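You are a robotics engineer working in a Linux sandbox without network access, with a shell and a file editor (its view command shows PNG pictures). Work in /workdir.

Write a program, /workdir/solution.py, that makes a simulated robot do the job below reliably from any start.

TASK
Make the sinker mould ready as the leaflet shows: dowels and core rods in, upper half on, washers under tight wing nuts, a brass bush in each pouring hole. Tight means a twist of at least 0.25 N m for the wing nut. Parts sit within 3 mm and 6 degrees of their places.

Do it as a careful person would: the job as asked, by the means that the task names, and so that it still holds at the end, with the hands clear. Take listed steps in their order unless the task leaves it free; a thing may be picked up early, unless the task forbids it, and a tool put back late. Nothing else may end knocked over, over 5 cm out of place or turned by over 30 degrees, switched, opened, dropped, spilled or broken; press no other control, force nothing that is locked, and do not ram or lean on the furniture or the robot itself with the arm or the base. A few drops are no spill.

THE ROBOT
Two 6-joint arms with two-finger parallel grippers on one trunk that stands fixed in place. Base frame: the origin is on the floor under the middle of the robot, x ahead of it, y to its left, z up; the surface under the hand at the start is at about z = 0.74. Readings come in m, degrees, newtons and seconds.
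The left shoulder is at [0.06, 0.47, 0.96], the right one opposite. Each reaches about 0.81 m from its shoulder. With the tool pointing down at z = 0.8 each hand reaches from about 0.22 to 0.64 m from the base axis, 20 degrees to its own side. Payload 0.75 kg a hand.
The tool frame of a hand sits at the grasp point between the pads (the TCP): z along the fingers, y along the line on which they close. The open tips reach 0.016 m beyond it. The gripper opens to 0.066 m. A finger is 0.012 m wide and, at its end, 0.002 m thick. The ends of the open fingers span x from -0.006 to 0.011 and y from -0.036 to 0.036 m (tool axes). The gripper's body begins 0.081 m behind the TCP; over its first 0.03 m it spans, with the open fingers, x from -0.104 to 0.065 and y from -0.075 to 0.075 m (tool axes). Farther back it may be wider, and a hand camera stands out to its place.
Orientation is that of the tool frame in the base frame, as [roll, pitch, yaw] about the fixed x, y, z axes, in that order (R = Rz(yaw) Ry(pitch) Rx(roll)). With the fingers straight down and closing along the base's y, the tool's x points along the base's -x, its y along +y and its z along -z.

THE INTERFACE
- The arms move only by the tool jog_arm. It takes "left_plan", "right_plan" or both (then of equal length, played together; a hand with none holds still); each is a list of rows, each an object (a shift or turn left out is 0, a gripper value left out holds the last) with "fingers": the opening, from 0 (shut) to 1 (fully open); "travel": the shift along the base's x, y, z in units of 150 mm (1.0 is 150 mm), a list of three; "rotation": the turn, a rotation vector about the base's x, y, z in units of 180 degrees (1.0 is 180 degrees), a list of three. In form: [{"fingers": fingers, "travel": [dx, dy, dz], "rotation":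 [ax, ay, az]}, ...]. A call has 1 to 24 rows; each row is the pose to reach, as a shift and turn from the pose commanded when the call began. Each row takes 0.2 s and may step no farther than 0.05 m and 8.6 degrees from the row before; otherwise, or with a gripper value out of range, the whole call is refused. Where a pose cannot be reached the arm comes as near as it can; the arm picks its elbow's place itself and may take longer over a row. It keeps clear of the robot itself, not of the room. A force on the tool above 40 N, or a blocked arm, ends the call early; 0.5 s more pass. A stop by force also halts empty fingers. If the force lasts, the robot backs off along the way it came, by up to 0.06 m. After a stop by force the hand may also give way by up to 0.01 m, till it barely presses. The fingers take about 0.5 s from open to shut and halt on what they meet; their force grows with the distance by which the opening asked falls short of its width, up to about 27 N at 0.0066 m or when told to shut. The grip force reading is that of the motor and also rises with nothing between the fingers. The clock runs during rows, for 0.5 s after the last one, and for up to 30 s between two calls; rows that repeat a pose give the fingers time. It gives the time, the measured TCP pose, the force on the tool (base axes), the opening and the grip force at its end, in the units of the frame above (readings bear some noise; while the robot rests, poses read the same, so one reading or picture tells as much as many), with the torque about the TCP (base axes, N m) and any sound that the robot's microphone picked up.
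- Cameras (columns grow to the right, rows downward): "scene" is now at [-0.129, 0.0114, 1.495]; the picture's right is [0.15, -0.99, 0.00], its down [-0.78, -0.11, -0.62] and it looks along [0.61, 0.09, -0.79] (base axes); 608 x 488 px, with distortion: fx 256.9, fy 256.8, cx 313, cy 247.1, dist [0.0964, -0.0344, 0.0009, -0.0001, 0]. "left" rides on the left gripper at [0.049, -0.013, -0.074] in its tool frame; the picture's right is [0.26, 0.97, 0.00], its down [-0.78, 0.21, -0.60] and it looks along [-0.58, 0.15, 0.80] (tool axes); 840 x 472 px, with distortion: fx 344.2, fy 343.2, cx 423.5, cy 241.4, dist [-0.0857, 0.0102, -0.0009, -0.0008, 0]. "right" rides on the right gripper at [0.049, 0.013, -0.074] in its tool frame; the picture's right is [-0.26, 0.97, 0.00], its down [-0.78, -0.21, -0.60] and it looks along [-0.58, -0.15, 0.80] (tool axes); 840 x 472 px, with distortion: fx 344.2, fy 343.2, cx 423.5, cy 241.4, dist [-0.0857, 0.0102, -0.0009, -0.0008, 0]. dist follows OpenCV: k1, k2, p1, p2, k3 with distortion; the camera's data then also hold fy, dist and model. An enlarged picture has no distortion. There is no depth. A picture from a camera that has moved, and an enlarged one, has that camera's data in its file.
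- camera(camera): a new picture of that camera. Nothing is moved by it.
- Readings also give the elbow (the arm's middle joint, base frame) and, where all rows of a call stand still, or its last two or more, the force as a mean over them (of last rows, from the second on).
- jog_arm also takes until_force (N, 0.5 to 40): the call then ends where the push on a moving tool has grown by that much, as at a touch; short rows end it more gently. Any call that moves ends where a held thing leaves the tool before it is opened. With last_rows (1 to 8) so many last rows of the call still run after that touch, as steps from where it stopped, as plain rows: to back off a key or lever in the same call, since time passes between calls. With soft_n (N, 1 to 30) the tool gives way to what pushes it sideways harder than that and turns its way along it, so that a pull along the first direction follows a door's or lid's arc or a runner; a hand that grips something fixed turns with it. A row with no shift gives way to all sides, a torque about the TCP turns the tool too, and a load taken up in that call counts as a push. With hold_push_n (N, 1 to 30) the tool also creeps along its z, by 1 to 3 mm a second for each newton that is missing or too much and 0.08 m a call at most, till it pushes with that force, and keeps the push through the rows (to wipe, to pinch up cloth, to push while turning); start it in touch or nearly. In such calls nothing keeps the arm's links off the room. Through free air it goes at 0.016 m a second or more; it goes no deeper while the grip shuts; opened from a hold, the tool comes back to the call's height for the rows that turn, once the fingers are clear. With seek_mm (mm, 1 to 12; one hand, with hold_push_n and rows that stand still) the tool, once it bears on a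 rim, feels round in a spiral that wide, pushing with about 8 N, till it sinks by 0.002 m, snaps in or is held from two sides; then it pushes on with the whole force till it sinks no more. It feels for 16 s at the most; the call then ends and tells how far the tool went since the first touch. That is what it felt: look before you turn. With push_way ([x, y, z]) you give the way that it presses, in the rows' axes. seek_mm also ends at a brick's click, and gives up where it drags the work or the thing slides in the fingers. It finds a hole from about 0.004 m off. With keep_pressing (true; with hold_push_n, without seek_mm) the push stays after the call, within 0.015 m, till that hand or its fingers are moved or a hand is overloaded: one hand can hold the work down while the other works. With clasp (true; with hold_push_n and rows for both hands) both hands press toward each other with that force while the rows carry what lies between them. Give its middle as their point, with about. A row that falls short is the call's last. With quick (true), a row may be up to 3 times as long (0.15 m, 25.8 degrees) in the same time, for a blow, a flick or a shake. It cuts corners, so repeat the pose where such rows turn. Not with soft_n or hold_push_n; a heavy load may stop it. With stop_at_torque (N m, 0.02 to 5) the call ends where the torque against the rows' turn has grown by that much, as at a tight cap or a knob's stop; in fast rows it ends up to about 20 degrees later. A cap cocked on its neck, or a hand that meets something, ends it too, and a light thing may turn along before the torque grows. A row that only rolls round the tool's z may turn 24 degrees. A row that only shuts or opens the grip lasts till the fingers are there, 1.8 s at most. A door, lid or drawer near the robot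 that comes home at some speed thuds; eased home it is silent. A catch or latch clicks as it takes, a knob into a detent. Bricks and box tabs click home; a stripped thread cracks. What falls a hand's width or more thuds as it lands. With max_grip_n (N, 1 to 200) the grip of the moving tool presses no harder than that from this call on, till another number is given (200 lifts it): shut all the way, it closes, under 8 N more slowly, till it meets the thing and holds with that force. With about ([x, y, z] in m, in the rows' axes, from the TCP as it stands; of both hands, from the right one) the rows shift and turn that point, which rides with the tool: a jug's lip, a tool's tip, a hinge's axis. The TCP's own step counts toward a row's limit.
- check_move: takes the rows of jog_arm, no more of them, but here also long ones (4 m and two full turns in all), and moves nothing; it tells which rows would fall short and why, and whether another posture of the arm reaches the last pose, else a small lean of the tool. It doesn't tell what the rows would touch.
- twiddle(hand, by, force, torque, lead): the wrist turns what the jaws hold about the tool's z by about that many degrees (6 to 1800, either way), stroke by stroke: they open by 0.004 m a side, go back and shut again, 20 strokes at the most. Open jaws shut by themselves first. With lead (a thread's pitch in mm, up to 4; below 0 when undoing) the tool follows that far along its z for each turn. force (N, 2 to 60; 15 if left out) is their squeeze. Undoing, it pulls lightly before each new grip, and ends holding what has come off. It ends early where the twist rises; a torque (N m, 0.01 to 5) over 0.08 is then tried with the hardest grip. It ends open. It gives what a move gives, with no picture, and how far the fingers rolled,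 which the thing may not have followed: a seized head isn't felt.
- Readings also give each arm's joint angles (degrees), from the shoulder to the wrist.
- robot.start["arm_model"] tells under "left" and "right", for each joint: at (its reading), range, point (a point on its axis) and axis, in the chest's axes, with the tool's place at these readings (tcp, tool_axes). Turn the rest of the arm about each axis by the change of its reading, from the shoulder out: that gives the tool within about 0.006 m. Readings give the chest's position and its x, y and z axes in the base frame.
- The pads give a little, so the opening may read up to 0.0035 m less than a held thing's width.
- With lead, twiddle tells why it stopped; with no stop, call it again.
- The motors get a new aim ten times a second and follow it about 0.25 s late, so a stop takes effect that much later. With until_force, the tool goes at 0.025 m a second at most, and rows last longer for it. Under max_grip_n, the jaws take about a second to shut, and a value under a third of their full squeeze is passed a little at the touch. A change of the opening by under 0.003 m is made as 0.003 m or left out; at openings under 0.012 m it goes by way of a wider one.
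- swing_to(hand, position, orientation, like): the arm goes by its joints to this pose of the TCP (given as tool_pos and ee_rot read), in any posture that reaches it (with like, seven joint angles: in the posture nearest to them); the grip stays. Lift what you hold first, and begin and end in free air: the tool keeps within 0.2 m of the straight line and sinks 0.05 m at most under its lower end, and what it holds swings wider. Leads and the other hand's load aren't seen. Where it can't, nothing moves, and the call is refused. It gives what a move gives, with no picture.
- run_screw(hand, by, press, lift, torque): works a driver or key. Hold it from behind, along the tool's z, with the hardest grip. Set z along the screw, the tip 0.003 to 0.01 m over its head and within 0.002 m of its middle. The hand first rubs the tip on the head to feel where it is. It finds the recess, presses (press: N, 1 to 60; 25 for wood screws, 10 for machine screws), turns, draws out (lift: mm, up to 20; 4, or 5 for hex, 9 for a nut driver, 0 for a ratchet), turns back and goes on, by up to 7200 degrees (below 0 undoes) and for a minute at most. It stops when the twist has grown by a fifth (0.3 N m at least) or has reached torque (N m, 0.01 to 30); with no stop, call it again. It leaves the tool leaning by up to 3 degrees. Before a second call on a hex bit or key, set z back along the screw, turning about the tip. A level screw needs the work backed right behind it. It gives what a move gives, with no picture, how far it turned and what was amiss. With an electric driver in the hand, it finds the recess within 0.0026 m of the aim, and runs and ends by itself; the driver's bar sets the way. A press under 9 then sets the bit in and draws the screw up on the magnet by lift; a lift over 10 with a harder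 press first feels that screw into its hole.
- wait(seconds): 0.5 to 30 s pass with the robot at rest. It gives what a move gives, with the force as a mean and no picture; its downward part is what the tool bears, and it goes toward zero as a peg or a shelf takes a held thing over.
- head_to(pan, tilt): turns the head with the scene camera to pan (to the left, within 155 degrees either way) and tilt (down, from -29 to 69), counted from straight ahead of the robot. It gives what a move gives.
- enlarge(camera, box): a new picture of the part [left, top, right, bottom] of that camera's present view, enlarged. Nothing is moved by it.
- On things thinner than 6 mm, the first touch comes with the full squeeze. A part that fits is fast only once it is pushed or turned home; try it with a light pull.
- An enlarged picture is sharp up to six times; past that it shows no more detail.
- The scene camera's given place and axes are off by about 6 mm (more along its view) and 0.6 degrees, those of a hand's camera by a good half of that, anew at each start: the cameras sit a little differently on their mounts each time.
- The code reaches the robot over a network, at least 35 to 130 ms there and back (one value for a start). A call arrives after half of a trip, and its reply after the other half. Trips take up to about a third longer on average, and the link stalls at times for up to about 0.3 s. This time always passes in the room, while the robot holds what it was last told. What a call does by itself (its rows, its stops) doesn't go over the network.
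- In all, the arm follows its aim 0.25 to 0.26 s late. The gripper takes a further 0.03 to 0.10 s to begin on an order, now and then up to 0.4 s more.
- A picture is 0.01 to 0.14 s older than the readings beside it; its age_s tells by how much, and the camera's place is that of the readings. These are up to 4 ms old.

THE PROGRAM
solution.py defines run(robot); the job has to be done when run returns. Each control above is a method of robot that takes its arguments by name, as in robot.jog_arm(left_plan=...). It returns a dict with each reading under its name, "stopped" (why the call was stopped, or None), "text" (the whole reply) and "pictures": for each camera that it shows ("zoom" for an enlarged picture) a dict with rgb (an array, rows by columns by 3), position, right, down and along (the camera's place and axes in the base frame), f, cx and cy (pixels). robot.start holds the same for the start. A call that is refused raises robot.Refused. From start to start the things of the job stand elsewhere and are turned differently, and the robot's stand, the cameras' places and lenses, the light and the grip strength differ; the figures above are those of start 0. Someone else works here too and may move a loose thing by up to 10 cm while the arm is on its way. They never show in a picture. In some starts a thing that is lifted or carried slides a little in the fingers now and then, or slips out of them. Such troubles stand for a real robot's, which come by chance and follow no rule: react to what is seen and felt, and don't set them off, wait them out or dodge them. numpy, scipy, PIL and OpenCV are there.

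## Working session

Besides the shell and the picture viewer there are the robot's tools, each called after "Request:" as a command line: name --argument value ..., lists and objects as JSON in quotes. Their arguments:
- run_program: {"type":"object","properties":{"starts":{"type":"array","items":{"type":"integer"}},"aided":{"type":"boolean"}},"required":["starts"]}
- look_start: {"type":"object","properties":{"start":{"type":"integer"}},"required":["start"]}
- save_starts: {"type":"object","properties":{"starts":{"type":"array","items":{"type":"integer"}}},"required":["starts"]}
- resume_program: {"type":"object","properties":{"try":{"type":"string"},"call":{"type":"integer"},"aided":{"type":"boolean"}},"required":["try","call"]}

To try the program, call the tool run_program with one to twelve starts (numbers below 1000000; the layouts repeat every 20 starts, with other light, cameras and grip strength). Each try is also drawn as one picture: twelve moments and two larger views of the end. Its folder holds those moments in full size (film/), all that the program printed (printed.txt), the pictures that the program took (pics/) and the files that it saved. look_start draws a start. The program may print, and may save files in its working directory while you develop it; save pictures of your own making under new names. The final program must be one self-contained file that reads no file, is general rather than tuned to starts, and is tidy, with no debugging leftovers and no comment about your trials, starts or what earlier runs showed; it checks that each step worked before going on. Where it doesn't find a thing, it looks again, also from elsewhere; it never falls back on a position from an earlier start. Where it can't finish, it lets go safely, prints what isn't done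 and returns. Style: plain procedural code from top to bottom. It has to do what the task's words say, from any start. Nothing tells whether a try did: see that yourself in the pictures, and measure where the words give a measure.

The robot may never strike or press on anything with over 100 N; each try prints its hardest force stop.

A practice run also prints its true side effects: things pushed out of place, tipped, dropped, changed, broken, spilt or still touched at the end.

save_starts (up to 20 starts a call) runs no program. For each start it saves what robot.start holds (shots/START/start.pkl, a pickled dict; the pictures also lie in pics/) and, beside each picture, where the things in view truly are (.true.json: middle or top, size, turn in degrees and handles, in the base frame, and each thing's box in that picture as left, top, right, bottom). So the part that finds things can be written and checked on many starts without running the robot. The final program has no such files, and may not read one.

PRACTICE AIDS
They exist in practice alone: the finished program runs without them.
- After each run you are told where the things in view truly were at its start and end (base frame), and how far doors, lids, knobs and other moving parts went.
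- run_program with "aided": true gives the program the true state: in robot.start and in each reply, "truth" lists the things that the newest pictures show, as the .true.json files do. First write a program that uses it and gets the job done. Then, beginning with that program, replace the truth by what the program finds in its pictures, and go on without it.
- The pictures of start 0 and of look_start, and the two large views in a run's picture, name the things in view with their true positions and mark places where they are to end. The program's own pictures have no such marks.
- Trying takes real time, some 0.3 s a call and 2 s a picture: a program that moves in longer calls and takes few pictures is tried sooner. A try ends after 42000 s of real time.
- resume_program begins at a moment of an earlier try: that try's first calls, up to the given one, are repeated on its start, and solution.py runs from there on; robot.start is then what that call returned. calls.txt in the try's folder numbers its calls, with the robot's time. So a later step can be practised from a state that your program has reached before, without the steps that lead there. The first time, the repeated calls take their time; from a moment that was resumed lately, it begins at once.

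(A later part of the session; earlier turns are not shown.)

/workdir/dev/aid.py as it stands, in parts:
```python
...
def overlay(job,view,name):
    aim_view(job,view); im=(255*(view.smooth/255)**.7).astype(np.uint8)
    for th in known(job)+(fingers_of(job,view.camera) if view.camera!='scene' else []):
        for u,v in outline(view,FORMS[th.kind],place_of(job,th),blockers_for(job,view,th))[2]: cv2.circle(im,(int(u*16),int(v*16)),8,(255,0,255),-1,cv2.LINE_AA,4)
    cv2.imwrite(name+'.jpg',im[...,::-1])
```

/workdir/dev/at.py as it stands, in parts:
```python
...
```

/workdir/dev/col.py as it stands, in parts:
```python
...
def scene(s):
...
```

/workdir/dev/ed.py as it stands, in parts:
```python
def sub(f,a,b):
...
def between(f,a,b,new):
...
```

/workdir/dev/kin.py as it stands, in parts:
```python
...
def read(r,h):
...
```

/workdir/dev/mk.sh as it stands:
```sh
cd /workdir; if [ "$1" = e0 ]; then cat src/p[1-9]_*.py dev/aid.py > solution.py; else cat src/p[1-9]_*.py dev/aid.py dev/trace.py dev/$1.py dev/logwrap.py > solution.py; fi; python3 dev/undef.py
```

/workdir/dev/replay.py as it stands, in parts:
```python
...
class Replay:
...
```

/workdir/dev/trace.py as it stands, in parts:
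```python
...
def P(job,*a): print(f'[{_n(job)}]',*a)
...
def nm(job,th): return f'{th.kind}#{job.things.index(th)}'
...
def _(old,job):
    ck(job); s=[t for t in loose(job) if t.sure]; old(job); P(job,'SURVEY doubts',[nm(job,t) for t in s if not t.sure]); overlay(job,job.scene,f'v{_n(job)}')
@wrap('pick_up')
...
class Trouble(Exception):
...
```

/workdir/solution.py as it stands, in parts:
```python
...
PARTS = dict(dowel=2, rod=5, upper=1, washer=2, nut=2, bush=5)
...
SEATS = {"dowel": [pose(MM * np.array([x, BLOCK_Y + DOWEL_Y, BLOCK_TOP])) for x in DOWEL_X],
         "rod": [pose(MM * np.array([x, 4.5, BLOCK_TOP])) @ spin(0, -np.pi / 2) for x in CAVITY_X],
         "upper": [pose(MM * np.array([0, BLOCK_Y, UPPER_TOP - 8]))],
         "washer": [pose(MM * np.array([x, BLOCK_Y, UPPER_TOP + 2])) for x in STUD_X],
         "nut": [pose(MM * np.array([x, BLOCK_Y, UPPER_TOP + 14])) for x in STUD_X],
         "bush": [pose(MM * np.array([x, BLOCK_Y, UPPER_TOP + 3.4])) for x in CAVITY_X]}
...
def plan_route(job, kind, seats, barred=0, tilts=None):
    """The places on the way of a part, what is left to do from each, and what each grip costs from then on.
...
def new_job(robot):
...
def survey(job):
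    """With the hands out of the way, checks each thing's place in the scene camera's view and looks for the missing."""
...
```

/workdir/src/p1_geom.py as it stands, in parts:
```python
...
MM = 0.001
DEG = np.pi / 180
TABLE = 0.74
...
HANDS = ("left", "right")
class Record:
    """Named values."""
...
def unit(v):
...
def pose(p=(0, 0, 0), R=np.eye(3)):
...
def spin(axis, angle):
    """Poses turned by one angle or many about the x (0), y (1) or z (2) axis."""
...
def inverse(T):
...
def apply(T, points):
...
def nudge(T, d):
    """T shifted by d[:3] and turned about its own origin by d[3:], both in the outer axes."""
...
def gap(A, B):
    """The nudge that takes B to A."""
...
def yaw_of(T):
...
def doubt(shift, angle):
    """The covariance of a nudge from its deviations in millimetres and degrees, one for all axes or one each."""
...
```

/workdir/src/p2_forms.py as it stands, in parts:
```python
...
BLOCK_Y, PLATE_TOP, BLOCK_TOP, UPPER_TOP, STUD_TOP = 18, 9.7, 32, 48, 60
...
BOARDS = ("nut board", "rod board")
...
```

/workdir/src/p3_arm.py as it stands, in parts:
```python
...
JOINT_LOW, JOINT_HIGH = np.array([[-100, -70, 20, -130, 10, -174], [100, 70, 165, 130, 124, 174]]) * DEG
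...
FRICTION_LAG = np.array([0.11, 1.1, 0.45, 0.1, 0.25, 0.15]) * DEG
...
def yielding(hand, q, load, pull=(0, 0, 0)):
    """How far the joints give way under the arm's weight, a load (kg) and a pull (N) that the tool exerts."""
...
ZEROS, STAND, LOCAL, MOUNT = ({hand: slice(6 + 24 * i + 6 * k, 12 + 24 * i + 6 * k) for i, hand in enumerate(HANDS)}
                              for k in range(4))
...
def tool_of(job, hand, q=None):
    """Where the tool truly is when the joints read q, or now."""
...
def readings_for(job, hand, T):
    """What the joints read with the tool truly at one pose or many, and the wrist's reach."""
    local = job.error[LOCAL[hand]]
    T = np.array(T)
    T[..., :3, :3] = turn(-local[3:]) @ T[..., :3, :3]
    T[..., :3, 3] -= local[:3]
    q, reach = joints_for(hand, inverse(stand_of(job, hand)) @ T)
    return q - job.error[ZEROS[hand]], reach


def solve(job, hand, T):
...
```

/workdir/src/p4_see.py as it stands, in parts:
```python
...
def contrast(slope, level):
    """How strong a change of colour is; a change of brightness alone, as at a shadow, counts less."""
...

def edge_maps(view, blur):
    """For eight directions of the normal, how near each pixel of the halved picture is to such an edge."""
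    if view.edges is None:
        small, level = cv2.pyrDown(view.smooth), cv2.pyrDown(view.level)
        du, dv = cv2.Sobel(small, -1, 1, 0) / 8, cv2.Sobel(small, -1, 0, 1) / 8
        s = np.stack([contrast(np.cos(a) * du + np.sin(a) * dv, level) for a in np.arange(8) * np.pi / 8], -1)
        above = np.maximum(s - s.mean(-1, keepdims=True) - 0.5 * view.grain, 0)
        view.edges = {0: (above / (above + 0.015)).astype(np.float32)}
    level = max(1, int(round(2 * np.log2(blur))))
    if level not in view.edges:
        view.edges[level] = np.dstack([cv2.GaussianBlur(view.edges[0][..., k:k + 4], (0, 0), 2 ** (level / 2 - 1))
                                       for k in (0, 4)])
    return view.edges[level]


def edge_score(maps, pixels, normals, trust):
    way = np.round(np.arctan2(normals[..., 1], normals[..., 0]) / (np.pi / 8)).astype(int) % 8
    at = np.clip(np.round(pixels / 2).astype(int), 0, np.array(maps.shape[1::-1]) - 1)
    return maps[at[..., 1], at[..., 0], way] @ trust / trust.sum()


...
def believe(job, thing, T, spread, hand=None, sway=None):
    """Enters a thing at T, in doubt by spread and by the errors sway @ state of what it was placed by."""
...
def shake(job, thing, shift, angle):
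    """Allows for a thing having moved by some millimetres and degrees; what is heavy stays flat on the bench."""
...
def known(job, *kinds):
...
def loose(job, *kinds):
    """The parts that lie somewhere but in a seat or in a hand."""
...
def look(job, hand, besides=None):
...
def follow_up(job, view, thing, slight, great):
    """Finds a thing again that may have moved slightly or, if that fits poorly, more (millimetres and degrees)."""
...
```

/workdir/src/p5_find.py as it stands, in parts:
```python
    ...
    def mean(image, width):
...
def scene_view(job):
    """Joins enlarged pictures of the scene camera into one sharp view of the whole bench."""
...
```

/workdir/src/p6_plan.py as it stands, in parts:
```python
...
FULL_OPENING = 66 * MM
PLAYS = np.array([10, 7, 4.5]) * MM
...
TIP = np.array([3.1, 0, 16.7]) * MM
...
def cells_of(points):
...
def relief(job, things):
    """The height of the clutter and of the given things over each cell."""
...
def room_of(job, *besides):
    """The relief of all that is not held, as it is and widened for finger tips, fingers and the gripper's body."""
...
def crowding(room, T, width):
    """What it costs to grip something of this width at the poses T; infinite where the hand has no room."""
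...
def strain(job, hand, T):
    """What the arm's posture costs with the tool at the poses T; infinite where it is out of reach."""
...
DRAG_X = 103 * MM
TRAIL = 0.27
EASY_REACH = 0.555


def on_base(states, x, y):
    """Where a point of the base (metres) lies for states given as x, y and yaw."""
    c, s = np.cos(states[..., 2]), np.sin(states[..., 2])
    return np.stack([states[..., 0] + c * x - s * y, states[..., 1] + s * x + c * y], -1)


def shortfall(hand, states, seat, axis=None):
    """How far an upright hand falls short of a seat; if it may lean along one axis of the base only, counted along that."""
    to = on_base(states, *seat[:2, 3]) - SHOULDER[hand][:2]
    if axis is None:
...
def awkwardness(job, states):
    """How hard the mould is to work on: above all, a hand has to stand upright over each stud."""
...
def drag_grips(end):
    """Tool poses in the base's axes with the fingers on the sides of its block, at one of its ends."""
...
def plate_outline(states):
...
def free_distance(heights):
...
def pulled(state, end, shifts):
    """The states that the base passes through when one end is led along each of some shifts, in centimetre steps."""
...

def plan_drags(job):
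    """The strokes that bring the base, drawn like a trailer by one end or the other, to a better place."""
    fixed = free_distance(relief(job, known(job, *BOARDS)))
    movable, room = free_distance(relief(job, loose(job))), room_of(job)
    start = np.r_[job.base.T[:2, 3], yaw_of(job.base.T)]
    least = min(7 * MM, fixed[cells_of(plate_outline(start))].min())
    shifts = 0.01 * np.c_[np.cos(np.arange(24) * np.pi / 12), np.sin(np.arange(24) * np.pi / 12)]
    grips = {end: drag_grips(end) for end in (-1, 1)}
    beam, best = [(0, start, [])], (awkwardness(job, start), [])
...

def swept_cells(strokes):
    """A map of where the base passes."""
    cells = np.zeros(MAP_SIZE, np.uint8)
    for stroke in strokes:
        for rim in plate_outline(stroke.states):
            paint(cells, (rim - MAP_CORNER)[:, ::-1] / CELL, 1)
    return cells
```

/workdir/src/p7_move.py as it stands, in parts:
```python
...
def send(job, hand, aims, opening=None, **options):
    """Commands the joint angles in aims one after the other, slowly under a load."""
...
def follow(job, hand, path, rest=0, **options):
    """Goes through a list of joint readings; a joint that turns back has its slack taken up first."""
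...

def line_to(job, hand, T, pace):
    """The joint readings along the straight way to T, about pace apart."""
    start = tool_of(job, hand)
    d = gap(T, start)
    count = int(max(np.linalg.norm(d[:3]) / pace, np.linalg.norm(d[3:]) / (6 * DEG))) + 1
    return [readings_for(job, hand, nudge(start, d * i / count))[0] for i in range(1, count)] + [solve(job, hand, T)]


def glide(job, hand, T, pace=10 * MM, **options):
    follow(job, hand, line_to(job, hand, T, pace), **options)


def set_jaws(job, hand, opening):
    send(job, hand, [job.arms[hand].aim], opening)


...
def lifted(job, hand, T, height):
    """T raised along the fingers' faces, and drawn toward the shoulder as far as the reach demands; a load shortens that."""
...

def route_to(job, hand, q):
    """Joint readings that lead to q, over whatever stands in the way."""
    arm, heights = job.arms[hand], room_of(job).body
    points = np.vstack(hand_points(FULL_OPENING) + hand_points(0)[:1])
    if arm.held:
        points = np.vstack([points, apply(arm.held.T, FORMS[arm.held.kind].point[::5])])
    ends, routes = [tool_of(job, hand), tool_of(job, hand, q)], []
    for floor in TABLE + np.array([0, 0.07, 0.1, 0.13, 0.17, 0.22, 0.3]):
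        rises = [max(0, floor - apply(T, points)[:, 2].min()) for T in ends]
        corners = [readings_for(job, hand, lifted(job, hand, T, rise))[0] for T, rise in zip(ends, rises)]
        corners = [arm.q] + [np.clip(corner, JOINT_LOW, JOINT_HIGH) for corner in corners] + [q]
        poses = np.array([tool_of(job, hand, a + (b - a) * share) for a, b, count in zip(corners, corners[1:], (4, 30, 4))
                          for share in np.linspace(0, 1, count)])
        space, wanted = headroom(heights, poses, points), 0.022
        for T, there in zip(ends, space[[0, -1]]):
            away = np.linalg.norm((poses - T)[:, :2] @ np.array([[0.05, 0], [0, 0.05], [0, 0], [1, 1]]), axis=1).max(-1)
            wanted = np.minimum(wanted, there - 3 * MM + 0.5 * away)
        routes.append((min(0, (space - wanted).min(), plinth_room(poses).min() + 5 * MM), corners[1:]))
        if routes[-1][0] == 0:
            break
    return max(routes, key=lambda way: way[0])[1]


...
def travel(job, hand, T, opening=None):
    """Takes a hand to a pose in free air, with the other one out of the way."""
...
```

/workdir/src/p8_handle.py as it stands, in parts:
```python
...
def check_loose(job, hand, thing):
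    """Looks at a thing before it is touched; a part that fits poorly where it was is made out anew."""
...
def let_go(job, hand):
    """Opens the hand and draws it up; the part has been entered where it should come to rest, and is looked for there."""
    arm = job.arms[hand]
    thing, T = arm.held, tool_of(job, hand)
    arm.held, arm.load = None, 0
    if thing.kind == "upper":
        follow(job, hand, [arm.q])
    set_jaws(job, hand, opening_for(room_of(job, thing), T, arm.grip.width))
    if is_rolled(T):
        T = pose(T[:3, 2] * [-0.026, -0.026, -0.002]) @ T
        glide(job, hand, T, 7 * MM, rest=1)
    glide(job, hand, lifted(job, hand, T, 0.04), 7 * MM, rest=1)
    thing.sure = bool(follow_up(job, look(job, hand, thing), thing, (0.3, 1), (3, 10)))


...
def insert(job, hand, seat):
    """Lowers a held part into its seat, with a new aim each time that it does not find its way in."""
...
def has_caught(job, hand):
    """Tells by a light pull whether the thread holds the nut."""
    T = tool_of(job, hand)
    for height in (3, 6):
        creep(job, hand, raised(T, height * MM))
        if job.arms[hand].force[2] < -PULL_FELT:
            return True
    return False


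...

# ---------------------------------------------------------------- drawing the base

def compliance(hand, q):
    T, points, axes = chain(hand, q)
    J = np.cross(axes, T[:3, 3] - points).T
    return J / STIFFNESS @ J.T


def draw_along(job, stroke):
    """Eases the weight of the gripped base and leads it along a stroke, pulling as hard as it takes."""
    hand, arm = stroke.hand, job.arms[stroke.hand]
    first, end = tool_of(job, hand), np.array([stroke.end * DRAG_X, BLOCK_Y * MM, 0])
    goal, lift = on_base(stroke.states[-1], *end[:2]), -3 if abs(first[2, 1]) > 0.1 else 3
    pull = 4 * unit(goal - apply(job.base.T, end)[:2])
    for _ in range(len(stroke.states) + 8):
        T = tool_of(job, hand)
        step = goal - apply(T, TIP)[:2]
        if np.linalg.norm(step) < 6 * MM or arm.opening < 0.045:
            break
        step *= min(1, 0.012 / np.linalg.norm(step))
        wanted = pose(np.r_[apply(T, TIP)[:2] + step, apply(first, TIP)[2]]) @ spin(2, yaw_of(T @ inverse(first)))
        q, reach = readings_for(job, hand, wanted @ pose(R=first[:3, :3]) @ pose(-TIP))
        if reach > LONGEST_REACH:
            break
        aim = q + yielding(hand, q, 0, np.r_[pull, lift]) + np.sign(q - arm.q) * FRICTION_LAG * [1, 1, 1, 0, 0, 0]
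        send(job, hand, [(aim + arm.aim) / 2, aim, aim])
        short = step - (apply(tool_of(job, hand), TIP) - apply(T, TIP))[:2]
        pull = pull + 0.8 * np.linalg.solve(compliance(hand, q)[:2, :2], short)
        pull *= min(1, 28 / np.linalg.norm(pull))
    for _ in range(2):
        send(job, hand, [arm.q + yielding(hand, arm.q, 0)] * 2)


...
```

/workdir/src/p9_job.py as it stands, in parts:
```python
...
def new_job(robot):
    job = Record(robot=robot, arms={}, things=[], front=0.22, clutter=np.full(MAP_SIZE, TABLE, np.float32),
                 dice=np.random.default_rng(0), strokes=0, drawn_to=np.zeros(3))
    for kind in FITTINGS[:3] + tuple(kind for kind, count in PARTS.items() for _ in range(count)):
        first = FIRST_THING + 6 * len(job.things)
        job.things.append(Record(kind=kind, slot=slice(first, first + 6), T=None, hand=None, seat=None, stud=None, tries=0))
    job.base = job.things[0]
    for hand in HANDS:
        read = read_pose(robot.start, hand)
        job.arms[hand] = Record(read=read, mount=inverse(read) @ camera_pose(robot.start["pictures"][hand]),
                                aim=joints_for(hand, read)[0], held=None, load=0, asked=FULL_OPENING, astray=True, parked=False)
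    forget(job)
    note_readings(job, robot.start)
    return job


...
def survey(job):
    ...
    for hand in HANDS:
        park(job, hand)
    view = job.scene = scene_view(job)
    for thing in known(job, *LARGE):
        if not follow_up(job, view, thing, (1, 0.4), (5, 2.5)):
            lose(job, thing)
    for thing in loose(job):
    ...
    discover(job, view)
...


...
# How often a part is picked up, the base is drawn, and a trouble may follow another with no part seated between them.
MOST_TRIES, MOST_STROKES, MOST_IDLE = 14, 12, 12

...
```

```bash
cd /workdir; cat dev/ed.py; python3 - <<'E'
import sys; sys.path.insert(0,'dev')
from ed import *
between('p6_plan','def plan_drags(job):','def swept_cells','''def stroke_costs(job, state, end, grip, ways):
    """What each centimetre costs that an end is led along some ways: the fingers slip on a lengthwise or a rolled pull."""
    cost = 0.02 + 0.15 * (ways @ spin(2, state[2])[:2, 0]) ** 4 + 0.6 * (abs(grip[1, 2]) > 0.1)
    for there, same, way in job.vain:
        if same == end and np.linalg.norm((there - state) / [0.02, 0.02, 0.15]) < 1:
            cost += 3 * (ways @ way > 0.7)
    return cost


def plan_drags(job):
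    """The strokes that bring the base, drawn like a trailer by one end or the other, to a better place."""
    fixed = free_distance(relief(job, known(job, *BOARDS)))
    movable, room = free_distance(relief(job, loose(job))), room_of(job)
    start = np.r_[job.base.T[:2, 3], yaw_of(job.base.T)]
    least = min(7 * MM, fixed[cells_of(plate_outline(start))].min())
    nearest = min(job.front - MOST_OVERHANG, plate_outline(start)[:, 0].min() - MM)
    ways = spin(2, np.arange(24) * np.pi / 12)[:, :2, 0]
    grips = {end: drag_grips(end) for end in (-1, 1)}
    beam, best = [(0, start, [])], (awkwardness(job, start), [])
    for depth in range(8):
        ahead = []
        for (spent, state, strokes), end, hand in product(beam, grips, HANDS):
            tools = base_poses(state) @ grips[end]
            effort = strain(job, hand, tools) + 60 * np.abs(tools[:, 2, 1])
            effort += 0 if depth else crowding(room, tools, FULL_OPENING - PLAYS[-1])
            if effort.min() == np.inf:
                continue
            grip, trace = grips[end][effort.argmin()], pulled(state, end, 0.01 * ways)
            rim = plate_outline(trace)
            barred = (fixed[cells_of(rim)].min(-1) < least) | (rim[..., 0].min(-1) < nearest)
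            barred |= strain(job, hand, base_poses(trace.reshape(-1, 3)) @ grip).reshape(barred.shape) == np.inf
            cost = stroke_costs(job, state, end, grip, ways) + 0.4 * (movable[cells_of(rim)].min(-1) < least)
            cost = np.cumsum(np.where(barred, np.inf, cost), 0) + spent + 0.8 + 0.15 * effort.min()
            ahead += [(cost[step, i], trace[step, i], strokes, hand, end, grip, trace[:step + 1, i])
                      for step, i in np.argwhere(cost < np.inf) if step]
        if not ahead:
            break
        states = np.array([way[1] for way in ahead])
        worth = np.array([way[0] for way in ahead]) + awkwardness(job, states)
        order = np.argsort(worth)
        order = order[np.sort(np.unique(np.round(states[order] / [0.02, 0.02, 0.12]), axis=0, return_index=True)[1])]
        beam = [(spent, state, strokes + [Record(hand=hand, end=end, grip=grip, states=trace)])
                for spent, state, strokes, hand, end, grip, trace in (ahead[i] for i in order[:60])]
        best = min(best, (worth[order[0]], beam[0][2]), key=lambda way: way[0])
    return best[1]


''')
sub('p6_plan','''EASY_REACH = 0.555

''','''EASY_REACH = 0.555
# A corner of the base may stand out so far over the bench's edge before a foot goes over it.
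MOST_OVERHANG = 20 * MM


def base_poses(states):
    """The poses of the base for states given as x, y and yaw."""
    T = spin(2, states[..., 2])
    T[..., :2, 3], T[..., 2, 3] = states[..., :2], TABLE
    return T

''')
sub('p6_plan','"""Where a point of the base (metres) lies for states given as x, y and yaw."""','"""Where a point of the base (metres) lies in some states."""')
E
bash dev/mk.sh e0; python3 dev/dp.py
```

```text
def sub(f,a,b):
    f='/workdir/'+(f if '/' in f else 'src/'+f+'.py'); s=open(f).read(); assert s.count(a)==1,(f,a,s.count(a)); open(f,'w').write(s.replace(a,b))
def between(f,a,b,new):
    f='/workdir/'+(f if '/' in f else 'src/'+f+'.py'); s=open(f).read(); i=s.index(a); j=s.index(b,i) if b else len(s); open(f,'w').write(s[:i]+new+s[j:])
0 033 12->1.3 [300.  36.  88.] over 5 l+1:11@122/10 l+1:12@116/-0 5.1s
0 041 13->1.3 [304.  35.  89.] over 4 l+1:9@122/10 l+1:14@120/-0 5.0s
1 034 278->7.1 [438.  34.  61.] over 14 l-1:4@12/0 l+1:11@100/40 l-1:9@77/0 l+1:4@74/30 r-1:5@81/10 l+1:6@116/10 3.7s
1 041 286->6.6 [437.  30.  67.] over 4 l-1:5@27/0 l+1:12@98/40 l-1:7@87/0 l+1:4@118/30 r-1:6@110/10 l+1:8@128/10 3.8s
2 034 10->5.6 [349.  88.  93.] over 7 l-1:6@81/0 l+1:10@114/0 l+1:11@123/-0 4.0s
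2 037 10->5.3 [337.  89.  91.] over 10 l-1:4@81/0 l+1:14@118/0 l+1:9@134/-0 4.7s
3 034 127->9.0 [389.  32. -90.] over 14 l-1:13@75/10 l+1:14@70/20 4.7s
3 037 104->7.4 [378.  47. -91.] over 14 l-1:12@90/10 l+1:12@100/30 3.9s
4 034 318->7.9 [401. -11.  84.] over 8 r-1:6@59/0 r+1:14@109/40 r-1:5@64/0 l+1:6@115/-20 l+1:5@43/-10 4.3s
4 037 328->7.5 [401.  -4.  83.] over 11 r-1:8@59/0 r+1:13@105/30 r-1:3@63/0 r+1:7@102/30 l+1:4@43/-0 4.4s
5 034 128->5.8 [400.  48.  85.] over 10 l+1:11@84/-10 l-1:14@104/-30 r-1:2@104/0 4.5s
5 037 127->5.6 [389.  51.  91.] over 11 l+1:13@84/-10 l-1:15@107/-30 4.5s
6 034 57->4.3 [411.  19.  44.] over 10 l+1:6@118/30 l-1:12@47/0 4.9s
6 041 53->4.3 [414.  18.  43.] over 6 l+1:5@118/30 l-1:12@49/0 4.6s
7 033 212->6.9 [438.  45.  45.] over -22 l-1:4@72/10 l+1:13@116/40 l-1:8@59/0 3.8s
7 041 202->4.5 [413.  21.  42.] over 10 l-1:9@57/10 l+1:10@107/30 l-1:13@71/0 4.1s
8 034 21->3.6 [ 351.  -13. -118.] over -2 r-1:6@101/-30 5.0s
8 041 23->4.4 [ 352.  -14. -118.] over 12 r-1:6@101/-30 4.8s
9 033 87->2.5 [362.  21. 223.] over 7 l+1:10@65/-0 l-1:12@77/-20 l+1:12@69/-0 4.9s
9 041 87->2.7 [372.  33. 222.] over 3 l+1:8@65/-0 l-1:11@96/-20 l+1:12@87/-0 4.9s
10 034 39->3.8 [346.  -6.  89.] over 0 l+1:9@70/-10 l-1:10@98/-40 l+1:3@107/-0 r-1:12@116/0 l+1:3@32/-0 4.6s
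10 041 38->5.4 [355. -14.  91.] over -26 r+1:3@85/-0 r-1:5@93/-30 l+1:6@83/-10 r-1:9@115/0 l+1:2@97/-0 r-1:9@123/0 3.7s
11 034 96->7.6 [341. -28. -91.] over 9 r+1:16@92/-20 r-1:14@106/-30 3.2s
11 041 99->6.7 [365.  -7. -96.] over 4 r+1:16@92/-20 r-1:12@91/-30 4.4s
12 033 78->5.8 [404.  -8.  47.] over 19 r-1:7@115/0 r+1:16@116/30 r+1:3@84/30 r+1:2@107/30 5.5s
12 041 72->5.5 [395. -10.  42.] over 18 r-1:6@116/0 r+1:16@119/30 r+1:4@101/30 5.7s
13 034 122->6.3 [356.  -9. -95.] over 6 l-1:5@10/10 l+1:8@113/40 l-1:7@127/0 r+1:14@114/-10 5.4s
13 041 136->7.0 [ 372.   -2. -100.] over 8 l-1:9@10/10 l+1:6@82/30 r+1:6@70/-10 l-1:8@88/0 r+1:10@101/-0 5.2s
14 034 16->4.0 [388. -10.  60.] over 7 r-1:9@86/0 r-1:4@113/0 5.7s
14 041 16->4.9 [394. -12.  60.] over 10 r-1:10@86/0 r-1:3@126/0 5.7s
15 034 8->1.5 [328.   1.  73.] over 2 r-1:13@66/0 7.8s
15 041 8->1.1 [296.  37.  91.] over 1 l+1:8@85/-0 l-1:10@82/-10 5.6s
16 037 146->7.3 [386.  35. -94.] over 12 l-1:11@68/10 l+1:7@87/40 l-1:5@87/0 r+1:10@107/-20 4.0s
17 037 56->1.4 [294.  20.  93.] over 11 l+1:6@43/-0 l-1:8@110/-30 r-1:15@123/0 5.6s
18 037 107->3.3 [ 330.   -6. -111.] over 12 r+1:7@7/-0 r-1:14@96/-20 5.6s
19 037 78->1.1 [301.   6.  83.] over 2 r-1:10@119/-30 l+1:6@69/-0 r-1:16@118/0 l+1:5@70/-0 r-1:4@120/0 5.7s
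```

```bash
cd /workdir; python3 - <<'E'
import sys; sys.path.insert(0,'dev')
from ed import *
sub('p3_arm',"    return q - job.error[ZEROS[hand]], reach","    return (q - job.error[ZEROS[hand]] + np.pi) % (2 * np.pi) - np.pi, reach")
between('p7_move','def line_to','def set_jaws','''def line_to(job, hand, T, pace):
    """The joint readings along the straight way to T, about pace apart and kept within the joints' range."""
    start = tool_of(job, hand)
    d = gap(T, start)
    count = int(max(np.linalg.norm(d[:3]) / pace, np.linalg.norm(d[3:]) / (6 * DEG))) + 1
    path = readings_for(job, hand, [nudge(start, d * (i + 1) / count) for i in range(count)])[0]
    return list(np.clip(np.unwrap([job.arms[hand].q, *path], axis=0)[1:], JOINT_LOW, JOINT_HIGH))


def glide(job, hand, T, pace=10 * MM, rest=1):
    solve(job, hand, T)
    follow(job, hand, line_to(job, hand, T, pace), rest)


''')
sub('p7_move','''def route_to(job, hand, q):''','''def lift(job, hand, height, pace=10 * MM):
    """Draws a hand up from where it is, as well as its joints allow."""
    follow(job, hand, line_to(job, hand, lifted(job, hand, tool_of(job, hand), height), pace), rest=1)


def route_to(job, hand, q):''')
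sub('p7_move','''        T = tool_of(job, hand)
        glide(job, hand, lifted(job, hand, T, np.clip(TABLE + 0.2 - T[2, 3], 0.001, 0.09)))
''','''        lift(job, hand, np.clip(TABLE + 0.2 - tool_of(job, hand)[2, 3], 0.001, 0.09))
''')
E
grep -n "glide(" src/*.py
```

```text
src/p7_move.py:96:def glide(job, hand, T, pace=10 * MM, rest=1):
src/p8_handle.py:88:    glide(job, move.hand, lifted(job, move.hand, grip_pose(job, move)[0], 0.016), rest=1)
src/p8_handle.py:91:    glide(job, move.hand, lifted(job, move.hand, tool_of(job, move.hand), 0.03))
src/p8_handle.py:123:    glide(job, hand, lifted(job, hand, T, 0.045), 7 * MM, rest=1)
src/p8_handle.py:138:        glide(job, hand, T, 7 * MM, rest=1)
src/p8_handle.py:139:    glide(job, hand, lifted(job, hand, T, 0.04), 7 * MM, rest=1)
src/p8_handle.py:147:    glide(job, hand, lifted(job, hand, goal @ inverse(thing.T), 0.018), rest=1)
src/p8_handle.py:241:    glide(job, hand, over_seat(job, thing, seat, entry + 6), 6 * MM)
src/p8_handle.py:283:    glide(job, hand, lifted(job, hand, T, 0.016), rest=1)
src/p8_handle.py:290:    glide(job, hand, lifted(job, hand, tool_of(job, hand), 0.045), rest=1)
src/p8_handle.py:419:        glide(job, hand, lifted(job, hand, tool_of(job, hand), 0.02), rest=1)
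src/p8_handle.py:445:            glide(job, hand, lifted(job, hand, tool_of(job, hand), 0.03), rest=1)
src/p8_handle.py:492:    glide(job, hand, lifted(job, hand, base.T @ stroke.grip, 0.025), rest=1)
src/p8_handle.py:493:    glide(job, hand, base.T @ stroke.grip, 6 * MM, rest=1)
src/p8_handle.py:505:    glide(job, hand, lifted(job, hand, T, 0.07), rest=1)
```

```bash
cd /workdir; python3 - <<'E'
import sys,re; sys.path.insert(0,'dev')
from ed import *
f='p8_handle'
sub(f,"glide(job, move.hand, lifted(job, move.hand, tool_of(job, move.hand), 0.03))","lift(job, move.hand, 0.03)")
sub(f,"glide(job, hand, lifted(job, hand, T, 0.045), 7 * MM, rest=1)","lift(job, hand, 0.045, 7 * MM)")
sub(f,'''        T = pose(T[:3, 2] * [-0.026, -0.026, -0.002]) @ T
        glide(job, hand, T, 7 * MM, rest=1)
    glide(job, hand, lifted(job, hand, T, 0.04), 7 * MM, rest=1)''','''        glide(job, hand, pose(T[:3, 2] * [-0.026, -0.026, -0.002]) @ T, 7 * MM)
    lift(job, hand, 0.04, 7 * MM)''')
sub(f,"glide(job, hand, lifted(job, hand, tool_of(job, hand), 0.045), rest=1)","lift(job, hand, 0.045)")
sub(f,"glide(job, hand, lifted(job, hand, tool_of(job, hand), 0.02), rest=1)","lift(job, hand, 0.02)")
sub(f,"glide(job, hand, lifted(job, hand, tool_of(job, hand), 0.03), rest=1)","lift(job, hand, 0.03)")
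s=open('src/p8_handle.py').read(); open('src/p8_handle.py','w').write(s.replace(", rest=1)",")"))
between(f,'def draw_along',None,'''def draw_along(job, stroke, goal):
    """Eases the weight of the gripped base and leads the finger tips to a goal, pulling as hard as it takes."""
    hand, arm = stroke.hand, job.arms[stroke.hand]
    first, in_vain = tool_of(job, hand), 0
    pull, easing = 4 * unit(goal - apply(first, TIP)[:2]), -3 if abs(first[2, 1]) > 0.1 else 3
    for _ in range(len(stroke.states) + 8):
        T = tool_of(job, hand)
        step = goal - apply(T, TIP)[:2]
        if np.linalg.norm(step) < 6 * MM or arm.opening < 0.045 or in_vain > 2:
            break
        step *= min(1, 0.012 / np.linalg.norm(step))
        wanted = pose(np.r_[apply(T, TIP)[:2] + step, apply(first, TIP)[2]]) @ spin(2, yaw_of(T @ inverse(first)))
        q = solve(job, hand, wanted @ pose(R=first[:3, :3]) @ pose(-TIP))
        aim = q + yielding(hand, q, 0, np.r_[pull, easing]) + np.sign(q - arm.q) * FRICTION_LAG * [1, 1, 1, 0, 0, 0]
        send(job, hand, [(aim + arm.aim) / 2, aim, aim])
        moved = (apply(tool_of(job, hand), TIP) - apply(T, TIP))[:2]
        pull = pull + 0.8 * np.linalg.solve(compliance(hand, q)[:2, :2], step - moved)
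        in_vain += np.linalg.norm(pull) > HARDEST_PULL and np.linalg.norm(moved) < 2 * MM
        pull *= min(1, HARDEST_PULL / np.linalg.norm(pull))


def drag(job, stroke):
    """Takes the base by one end, draws it along a stroke and finds it again; a stroke that fails is not tried again."""
    hand, arm, base = stroke.hand, job.arms[stroke.hand], job.base
    travel(job, hand, lifted(job, hand, base.T @ stroke.grip, 0.06), FULL_OPENING)
    check_loose(job, hand, base)
    glide(job, hand, lifted(job, hand, base.T @ stroke.grip, 0.025))
    glide(job, hand, base.T @ stroke.grip, 6 * MM)
    set_jaws(job, hand, 0)
    held, before = inverse(tool_of(job, hand)) @ base.T, state_of(base.T)
    start, goal = (on_base(state, stroke.end * DRAG_X, BLOCK_Y * MM) for state in (before, stroke.states[-1]))
    try:
        draw_along(job, stroke, goal)
    except Trouble as trouble:
        print(trouble)
    for _ in range(2):
        send(job, hand, [arm.q + yielding(hand, arm.q, 0)] * 2)
    believe(job, base, base_poses(state_of(tool_of(job, hand) @ held)), doubt(0.01, 0.01))
    for board in known(job, *BOARDS):
        shake(job, board, 1, 0.3)
    set_jaws(job, hand, FULL_OPENING)
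    lift(job, hand, 0.07)
    if not follow_up(job, look(job, hand, base), base, (7, 3.5), (14, 7)):
        raise Trouble("the base is not where it was drawn")
    if np.linalg.norm(on_base(state_of(base.T), stroke.end * DRAG_X, BLOCK_Y * MM) - start) < 0.3 * np.linalg.norm(goal - start):
        job.vain.append((before, stroke.end, unit(goal - start)))
''')
sub(f,'''# ---------------------------------------------------------------- drawing the base

''','''# ---------------------------------------------------------------- drawing the base

HARDEST_PULL = 28


''')
sub('p6_plan','''def base_poses(states):
    """The poses of the base for states given as x, y and yaw."""
''','''def state_of(T):
    """The base's x, y and yaw."""
    return np.r_[T[:2, 3], yaw_of(T)]


def base_poses(states):
''')
sub('p6_plan',"start = np.r_[job.base.T[:2, 3], yaw_of(job.base.T)]","start = state_of(job.base.T)")
sub('p9_job',"strokes=0, drawn_to","strokes=0, vain=[], drawn_to")
sub('p9_job',"MOST_IDLE = 14, 12, 12","MOST_IDLE = 14, 20, 12")
E
grep -n "rest=1" src/*.py; bash dev/mk.sh e0; cat dev/mocks.sh; sed -n 1,200p dev/mock.py | head -90
```

```text
src/p7_move.py:96:def glide(job, hand, T, pace=10 * MM, rest=1):
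src/p7_move.py:121:    follow(job, hand, line_to(job, hand, lifted(job, hand, tool_of(job, hand), height), pace), rest=1)
src/p7_move.py:163:    follow(job, hand, path or [q], rest=1, opening=opening)
cd /workdir/dev; (python3 mock.py 0 3 1 22 24 25 26 27 28 9 2>&1 | cut -c1-330 > /tmp/m1 & python3 mock.py 10 11 32 33 34 15 36 37 18 39 2>&1 | cut -c1-330 > /tmp/m2; wait); cat /tmp/m1 /tmp/m2 | grep -v "mould is ready" | sed -E 's/ cpu [0-9]+ sim [0-9]+//; s/([a-z][lr])[0-9]+\([0-9]+\/([0-9]+)\)/\1\2/g'
from replay import *
import solution as S
class Mock:
    """kinematic stand-in: catches plain bugs, counts rows"""
    def __init__(s,job): s.job=job; s.cmd={h:PARKED[h] for h in HANDS}; s.open={h:.066 for h in HANDS}; s.t=0; s.way={h:np.zeros(6) for h in HANDS}; s.q={h:joints_for(h,PARKED[h])[0] for h in HANDS}; s.width=0
    Refused=KeyError
    def head_to(s,**k): pass
    def reply(s):
        r=dict(stopped=None,text='')
        for h in HANDS:
            T=chain(h,s.q[h])[0]; r.update({h+'_tool_pos':T[:3,3],h+'_ee_rot':Rotation.from_matrix(T[:3,:3]).as_euler('xyz',degrees=True),h+'_opening':s.open[h],h+'_wrist_force':np.zeros(3),h+'_moment':np.array([0,0,.7])})
        return r
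    def goto(s,h,T):
        a,reach=joints_for(h,T); assert reach<.604,reach
        q=a-yielding(h,s.q[h],s.job.arms[h].load); s.q[h]=np.clip(s.q[h],q-FRICTION_LAG,q+FRICTION_LAG); s.cmd[h]=T
    def swing_to(s,hand,position,orientation,like): s.goto(hand,pose(position,Rotation.from_euler('xyz',orientation,degrees=True).as_matrix())); return s.reply()
    def jog_arm(s,left_plan=None,right_plan=None,**k):
        h='left' if left_plan else 'right'; T0=s.cmd[h]; s.t+=.7
        for r in left_plan or right_plan:
            s.goto(h,nudge(T0,np.r_[np.array(r.get('travel',[0,0,0]))*.15,np.array(r.get('rotation',[0,0,0]))*np.pi])); s.t+=.2
            if 'fingers' in r: s.open[h]=r['fingers']*.066 or s.width
        return s.reply()
S.has_caught=lambda *a: True
S.calibrate=lambda job:None; S.look=lambda *a,**k:True; S.glance=S.look; S.discover=S.chart_clutter=lambda *a:None; S.survey=lambda job:[park(job,h) for h in HANDS]; S.follow_up=lambda *a:True; S.identify=lambda *a:True; S.sight=lambda *a:None
gp=S.grip_pose
def grip_pose(job,m): job.robot.width=m.grip.width; return gp(job,m)
S.grip_pose=grip_pose
dr=S.drag; S.yielding=lambda h,q,l,p=None: yielding(h,q,l)
def drag(job,s):
    job.robot.width=.052; dr(job,s); job.base.T=pose([*s.states[-1][:2],TABLE])@spin(2,s.states[-1][2]); out.append('D')
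S.drag=drag
pu=S.pick_up
def pick_up(job,m,r):
    out.append(f"{m.thing.kind[0]}{m.hand[0]}{[g is m.grip for g in GRIPS[m.thing.kind]].index(True)}({m.effort:.0f}/{m.cost:.0f})")
    if len(out)>45: raise Trouble('loop')
    return pu(job,m,r)
S.pick_up=pick_up

sa=S.slide_aside
def slide_aside(job,t):
    out.append('S'+t.kind[0]); job.robot.width=0; sa(job,t)
S.slide_aside=slide_aside
def on_stud(job,hand,nut,vague=False):
    nut.T=raised(nut.T,-.002); return (nut.T-job.base.T@nut.stud)[2,3]
S.on_stud=on_stud
tw=S.twist
def twist(job,h): tw(job,h); return any(t.stud is not None and t.seat is None and (t.T-job.base.T@t.stud)[2,3]<.002 for t in job.things)
S.twist=twist; S.tighten=lambda *a:True; S.MOST_IDLE=3; S.forget=lambda job:None
for n in [int(a) for a in sys.argv[1:]] or SETS:
    r=Replay(n); S.forget=forget; job=new_job(r); S.forget=lambda job:None; old=pickle.load(open(f'/workdir/data/s{n}/job.pkl','rb')); job.clutter,job.front,job.scene=old.clutter,old.front,None
    job.clutter=np.where(job.clutter<TABLE-.001,job.clutter,cv2.morphologyEx(job.clutter,cv2.MORPH_CLOSE,np.ones((1,41))))
    for a,b in zip(job.things,old.things): a.T=b.T
    job.robot=Mock(job); out=[]; t=time.time()
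    S.new_job=lambda r:job; S.run(job.robot)
    print(n,(job.base.T[:2,3]*1e3).round(),round(yaw_of(job.base.T)/DEG),'cpu',round(time.time()-t),'sim',round(job.robot.t),' '.join(out),flush=True)
```

```bash
cd /workdir; cat dev/replay.py; cat dev/logwrap.py; tail -5 runs/041_start128/out.txt | cut -c1-200; free -m; python3 -c "import numpy; print(numpy.__version__)"
```

```text
import sys,pickle,glob,os,time; sys.path.insert(0,'/workdir'); sys.path.insert(0,'/workdir/dev')
import solution
from solution import *
from util import session,rgb,montage,load as loadpic
SETS=[0,1,22,3,24,25,26,27,28,9,10,11,32,33,34,15,36,37,18,39]
class Replay:
    def __init__(s,n):
        s.P,s.L=session(f'/workdir/data/s{n}'); s.start=dict(s.L[0][2]); s.i=0; s.truth=s.start['truth']
    def head_to(s,**k): return {}
    def nxt(s,name):
        p=s.P[s.i]; s.i+=1; rgb(p); return dict(p['read'],pictures={name:p})
    def camera(s,**k): return s.nxt('scene')
    def enlarge(s,**k): return s.nxt('zoom')
def errors(job,truth):
    out=[]
    for t in truth:
        k=NAMES.get(t['name']) or ('nut' if 'nut' in t['name'] and 'board' not in t['name'] else None)
        if not k: continue
        c=np.array(t['centre'])-(k=='base')*.03*EZ; c2=known(job,k)
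        if not c2: out.append((k,np.full(3,999.),0,t['tilt'])); continue
        th=min(c2,key=lambda x:np.linalg.norm(x.T[:3,3]-c)); tilt=np.degrees(angle_between(th.T[:3,2],EZ))
        if k=='rod': tilt=abs(tilt-90); t=dict(t,tilt=0 if t['tilt']==90 else t['tilt'])
        if k in('base','upper'): tilt+=abs((yaw_of(th.T)/DEG-t['yaw']+180)%360-180)
        out.append((k,(th.T[:3,3]-c)*1e3,tilt,t['tilt']))
    return out

class _Logged:
    def __init__(s, robot):
        s._r = robot; s.start = robot.start; s.Refused = robot.Refused; s._log = []; s._n = 0
        s._add('start', {}, robot.start)
    def _add(s, n, k, r):
        d = {a: b for a, b in r.items() if a != 'pictures'}
        d['pictures'] = {c: {a: b for a, b in p.items() if a != 'rgb'} for c, p in r.get('pictures', {}).items()}
        s._log.append((n, k, d))
    def note(s, **k): s._log.append(('note', k, {}))
    def __getattr__(s, n):
        def f(**k):
            r = getattr(s._r, n)(**k); s._n += 1; s._add(n, k, r); return r
        return f
_run = run
def run(robot):
    import pickle, sys, traceback, contextlib
    w = _Logged(robot)
    with open('out.txt', 'w', buffering=1) as f, contextlib.redirect_stdout(f):
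        try: _run(w)
        except Exception: traceback.print_exc(file=f)
        finally: pickle.dump(w._log, open('log.pkl', 'wb'))
[78]   see base  0.78 w74 [0.2, -0.0, 0.0, 0.0, -0.0, 0.2] err[3.6, -1.4, 0.0] tilt 0/0
[81]   jaws 0.0 -> 52.0 N 27.7
[88]   jaws 66.0 -> 66.0 N 0.1
[90]   see base  0.76 w73 [2.3, -2.4, 0.0, 0.0, -0.0, 2.3] err[2.4, -0.7, 0.0] tilt 0/0
[90]   base at [345.4, -13.7] -119.7
               total        used        free      shared  buff/cache   available
Mem:            3984         394        3160          13         677        3589
Swap:              0           0           0
2.3.5
```

```bash
cd /workdir; cat > dev/mem.py <<'E'
import sys; sys.path.insert(0,'dev')
import tracemalloc,resource
from replay import *
import solution as S
S.park=lambda *a:None
def rss(t): print(t,resource.getrusage(resource.RUSAGE_SELF).ru_maxrss//1024,'MB; now',tracemalloc.get_traced_memory()[0]>>20,'peak',tracemalloc.get_traced_memory()[1]>>20,round(time.time()-t0,1)); tracemalloc.reset_peak()
t0=time.time(); tracemalloc.start()
r=Replay(28); job=new_job(r); rss('start')
survey(job); rss('survey'); print(job.scene.size,{k:(v.shape,v.dtype) for k,v in job.scene.edges.items()})
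r.i=0; survey(job); rss('survey2')
plan_drags(job); rss('drags')
for k in PARTS:
    route=plan_route(job,k,[job.base.T@s for s in SEATS[k]]); rss(k)
E
python3 dev/mem.py
```

```text
start 92 MB; now 2 peak 2 0.0
survey 391 MB; now 178 peak 276 24.2
[3046  879] {0: ((440, 1523, 8), dtype('float32')), 4: ((440, 1523, 8), dtype('float32')), 3: ((440, 1523, 8), dtype('float32')), 1: ((440, 1523, 8), dtype('float32')), 2: ((440, 1523, 8), dtype('float32'))}
survey2 444 MB; now 116 peak 308 26.8
drags 444 MB; now 116 peak 147 48.4
dowel 444 MB; now 117 peak 168 55.0
rod 444 MB; now 116 peak 129 57.1
upper 444 MB; now 116 peak 153 58.1
washer 444 MB; now 116 peak 139 59.7
nut 444 MB; now 117 peak 128 61.7
bush 444 MB; now 117 peak 157 65.5
```

```bash
cd /workdir; tail -16 runs/041_start128/calls.txt | cut -c1-220; cat runs/041_start128/printed.txt | tail -5; ls -la --time-style=full-iso runs/041_start128 | tail -22 | cut -c24-; dmesg 2>/dev/null | tail -5; cat /sys/fs/cgroup/memory.events 2>/dev/null; df -h /workdir | tail -1
```

```text
88 144.4 s jog_arm
89 146.8 s jog_arm
90 146.8 s enlarge
91 154.9 s jog_arm
92 155.9 s jog_arm
93 155.9 s camera
94 156.0 s enlarge
95 156.0 s enlarge
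96 156.1 s enlarge
97 156.1 s enlarge
98 156.2 s enlarge
99 156.2 s enlarge
100 156.3 s enlarge
101 156.3 s enlarge
102 156.4 s enlarge
103 156.4 s enlarge
ent  404973 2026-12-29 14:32:59.455731144 +0000 scene74.jpg
ent  130851 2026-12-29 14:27:42.555745376 +0000 solution.py
ent  374221 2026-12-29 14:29:30.675740520 +0000 v18.jpg
ent   73732 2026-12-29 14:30:32.411737748 +0000 v41.jpg
ent   76519 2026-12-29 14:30:37.074400697 +0000 v43.jpg
ent   81422 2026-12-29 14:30:40.635737379 +0000 v45.jpg
ent   80480 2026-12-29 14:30:43.940038179 +0000 v47.jpg
ent   85760 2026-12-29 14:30:47.887737053 +0000 v49.jpg
ent   82374 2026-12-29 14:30:57.063736641 +0000 v51.jpg
ent   79147 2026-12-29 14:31:02.579736393 +0000 v53.jpg
ent   91339 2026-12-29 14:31:14.655735851 +0000 v56.jpg
ent   93032 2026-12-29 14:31:20.911735570 +0000 v58.jpg
ent   94092 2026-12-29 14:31:29.375735190 +0000 v60.jpg
ent   87831 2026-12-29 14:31:35.889951904 +0000 v62.jpg
ent   75513 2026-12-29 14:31:43.920496847 +0000 v64.jpg
ent   89945 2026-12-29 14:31:57.187733941 +0000 v66.jpg
ent   81244 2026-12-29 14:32:10.291733352 +0000 v68.jpg
ent   86241 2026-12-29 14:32:22.691732795 +0000 v70.jpg
ent   89988 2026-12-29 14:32:37.427732134 +0000 v72.jpg
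ent   75435 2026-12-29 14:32:59.401236266 +0000 v74.jpg
ent   85673 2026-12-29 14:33:10.323730656 +0000 v78.jpg
ent   88730 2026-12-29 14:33:32.586326707 +0000 v90.jpg
/dev/vda        252G   11G   71G  13% /
```

```bash
cd /workdir; python3 - <<'E'
import sys,re; sys.path.insert(0,'dev')
from ed import *
between('p4_see','def edge_maps','def edge_score','''def edge_maps(view, blur):
    """For eight directions of the normal, how near each pixel of the halved picture is to such an edge."""
    if view.edges is None:
        small, level = cv2.pyrDown(view.smooth), cv2.pyrDown(view.level)
        du, dv = cv2.Sobel(small, -1, 1, 0) / 8, cv2.Sobel(small, -1, 0, 1) / 8
        s = np.dstack([contrast(np.cos(a) * du + np.sin(a) * dv, level) for a in np.float32(np.arange(8) * np.pi / 8)])
        s -= s.mean(-1, keepdims=True) + 0.5 * view.grain
        np.maximum(s, 0, out=s)
        view.edges = {0: (s / (s + 0.015)).astype(np.float16)}
    level = max(1, int(round(2 * np.log2(blur))))
    if level not in view.edges:
        halves = (view.edges[0][..., k:k + 4].astype(np.float32) for k in (0, 4))
        view.edges[level] = np.dstack([cv2.GaussianBlur(half, (0, 0), 2 ** (level / 2 - 1)).astype(np.float16) for half in halves])
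    return view.edges[level]


''')
sub('p9_job','''    view = job.scene = scene_view(job)
''','''    job.scene = None
    view = job.scene = scene_view(job)
''')
sub('dev/trace.py',"P(job,'SURVEY doubts',[nm(job,t) for t in s if not t.sure]);","import resource as R_; P(job,'SURVEY doubts',[nm(job,t) for t in s if not t.sure],'rss',R_.getrusage(R_.RUSAGE_SELF).ru_maxrss>>10);")
sub('dev/aid.py',"im=(255*(view.smooth/255)**.7).astype(np.uint8)","im=cv2.LUT(view.smooth.astype(np.uint8),(255*(np.arange(256)/255)**.7).astype(np.uint8))")
E
bash dev/mk.sh e0; sed -i 's/^plan_drags.*/raise SystemExit/' dev/mem.py; python3 dev/mem.py
```

```text
start 92 MB; now 2 peak 2 0.0
survey 291 MB; now 126 peak 173 30.2
[3046  879] {0: ((440, 1523, 8), dtype('float16')), 4: ((440, 1523, 8), dtype('float16')), 3: ((440, 1523, 8), dtype('float16')), 1: ((440, 1523, 8), dtype('float16')), 2: ((440, 1523, 8), dtype('float16'))}
survey2 326 MB; now 96 peak 190 33.1
```

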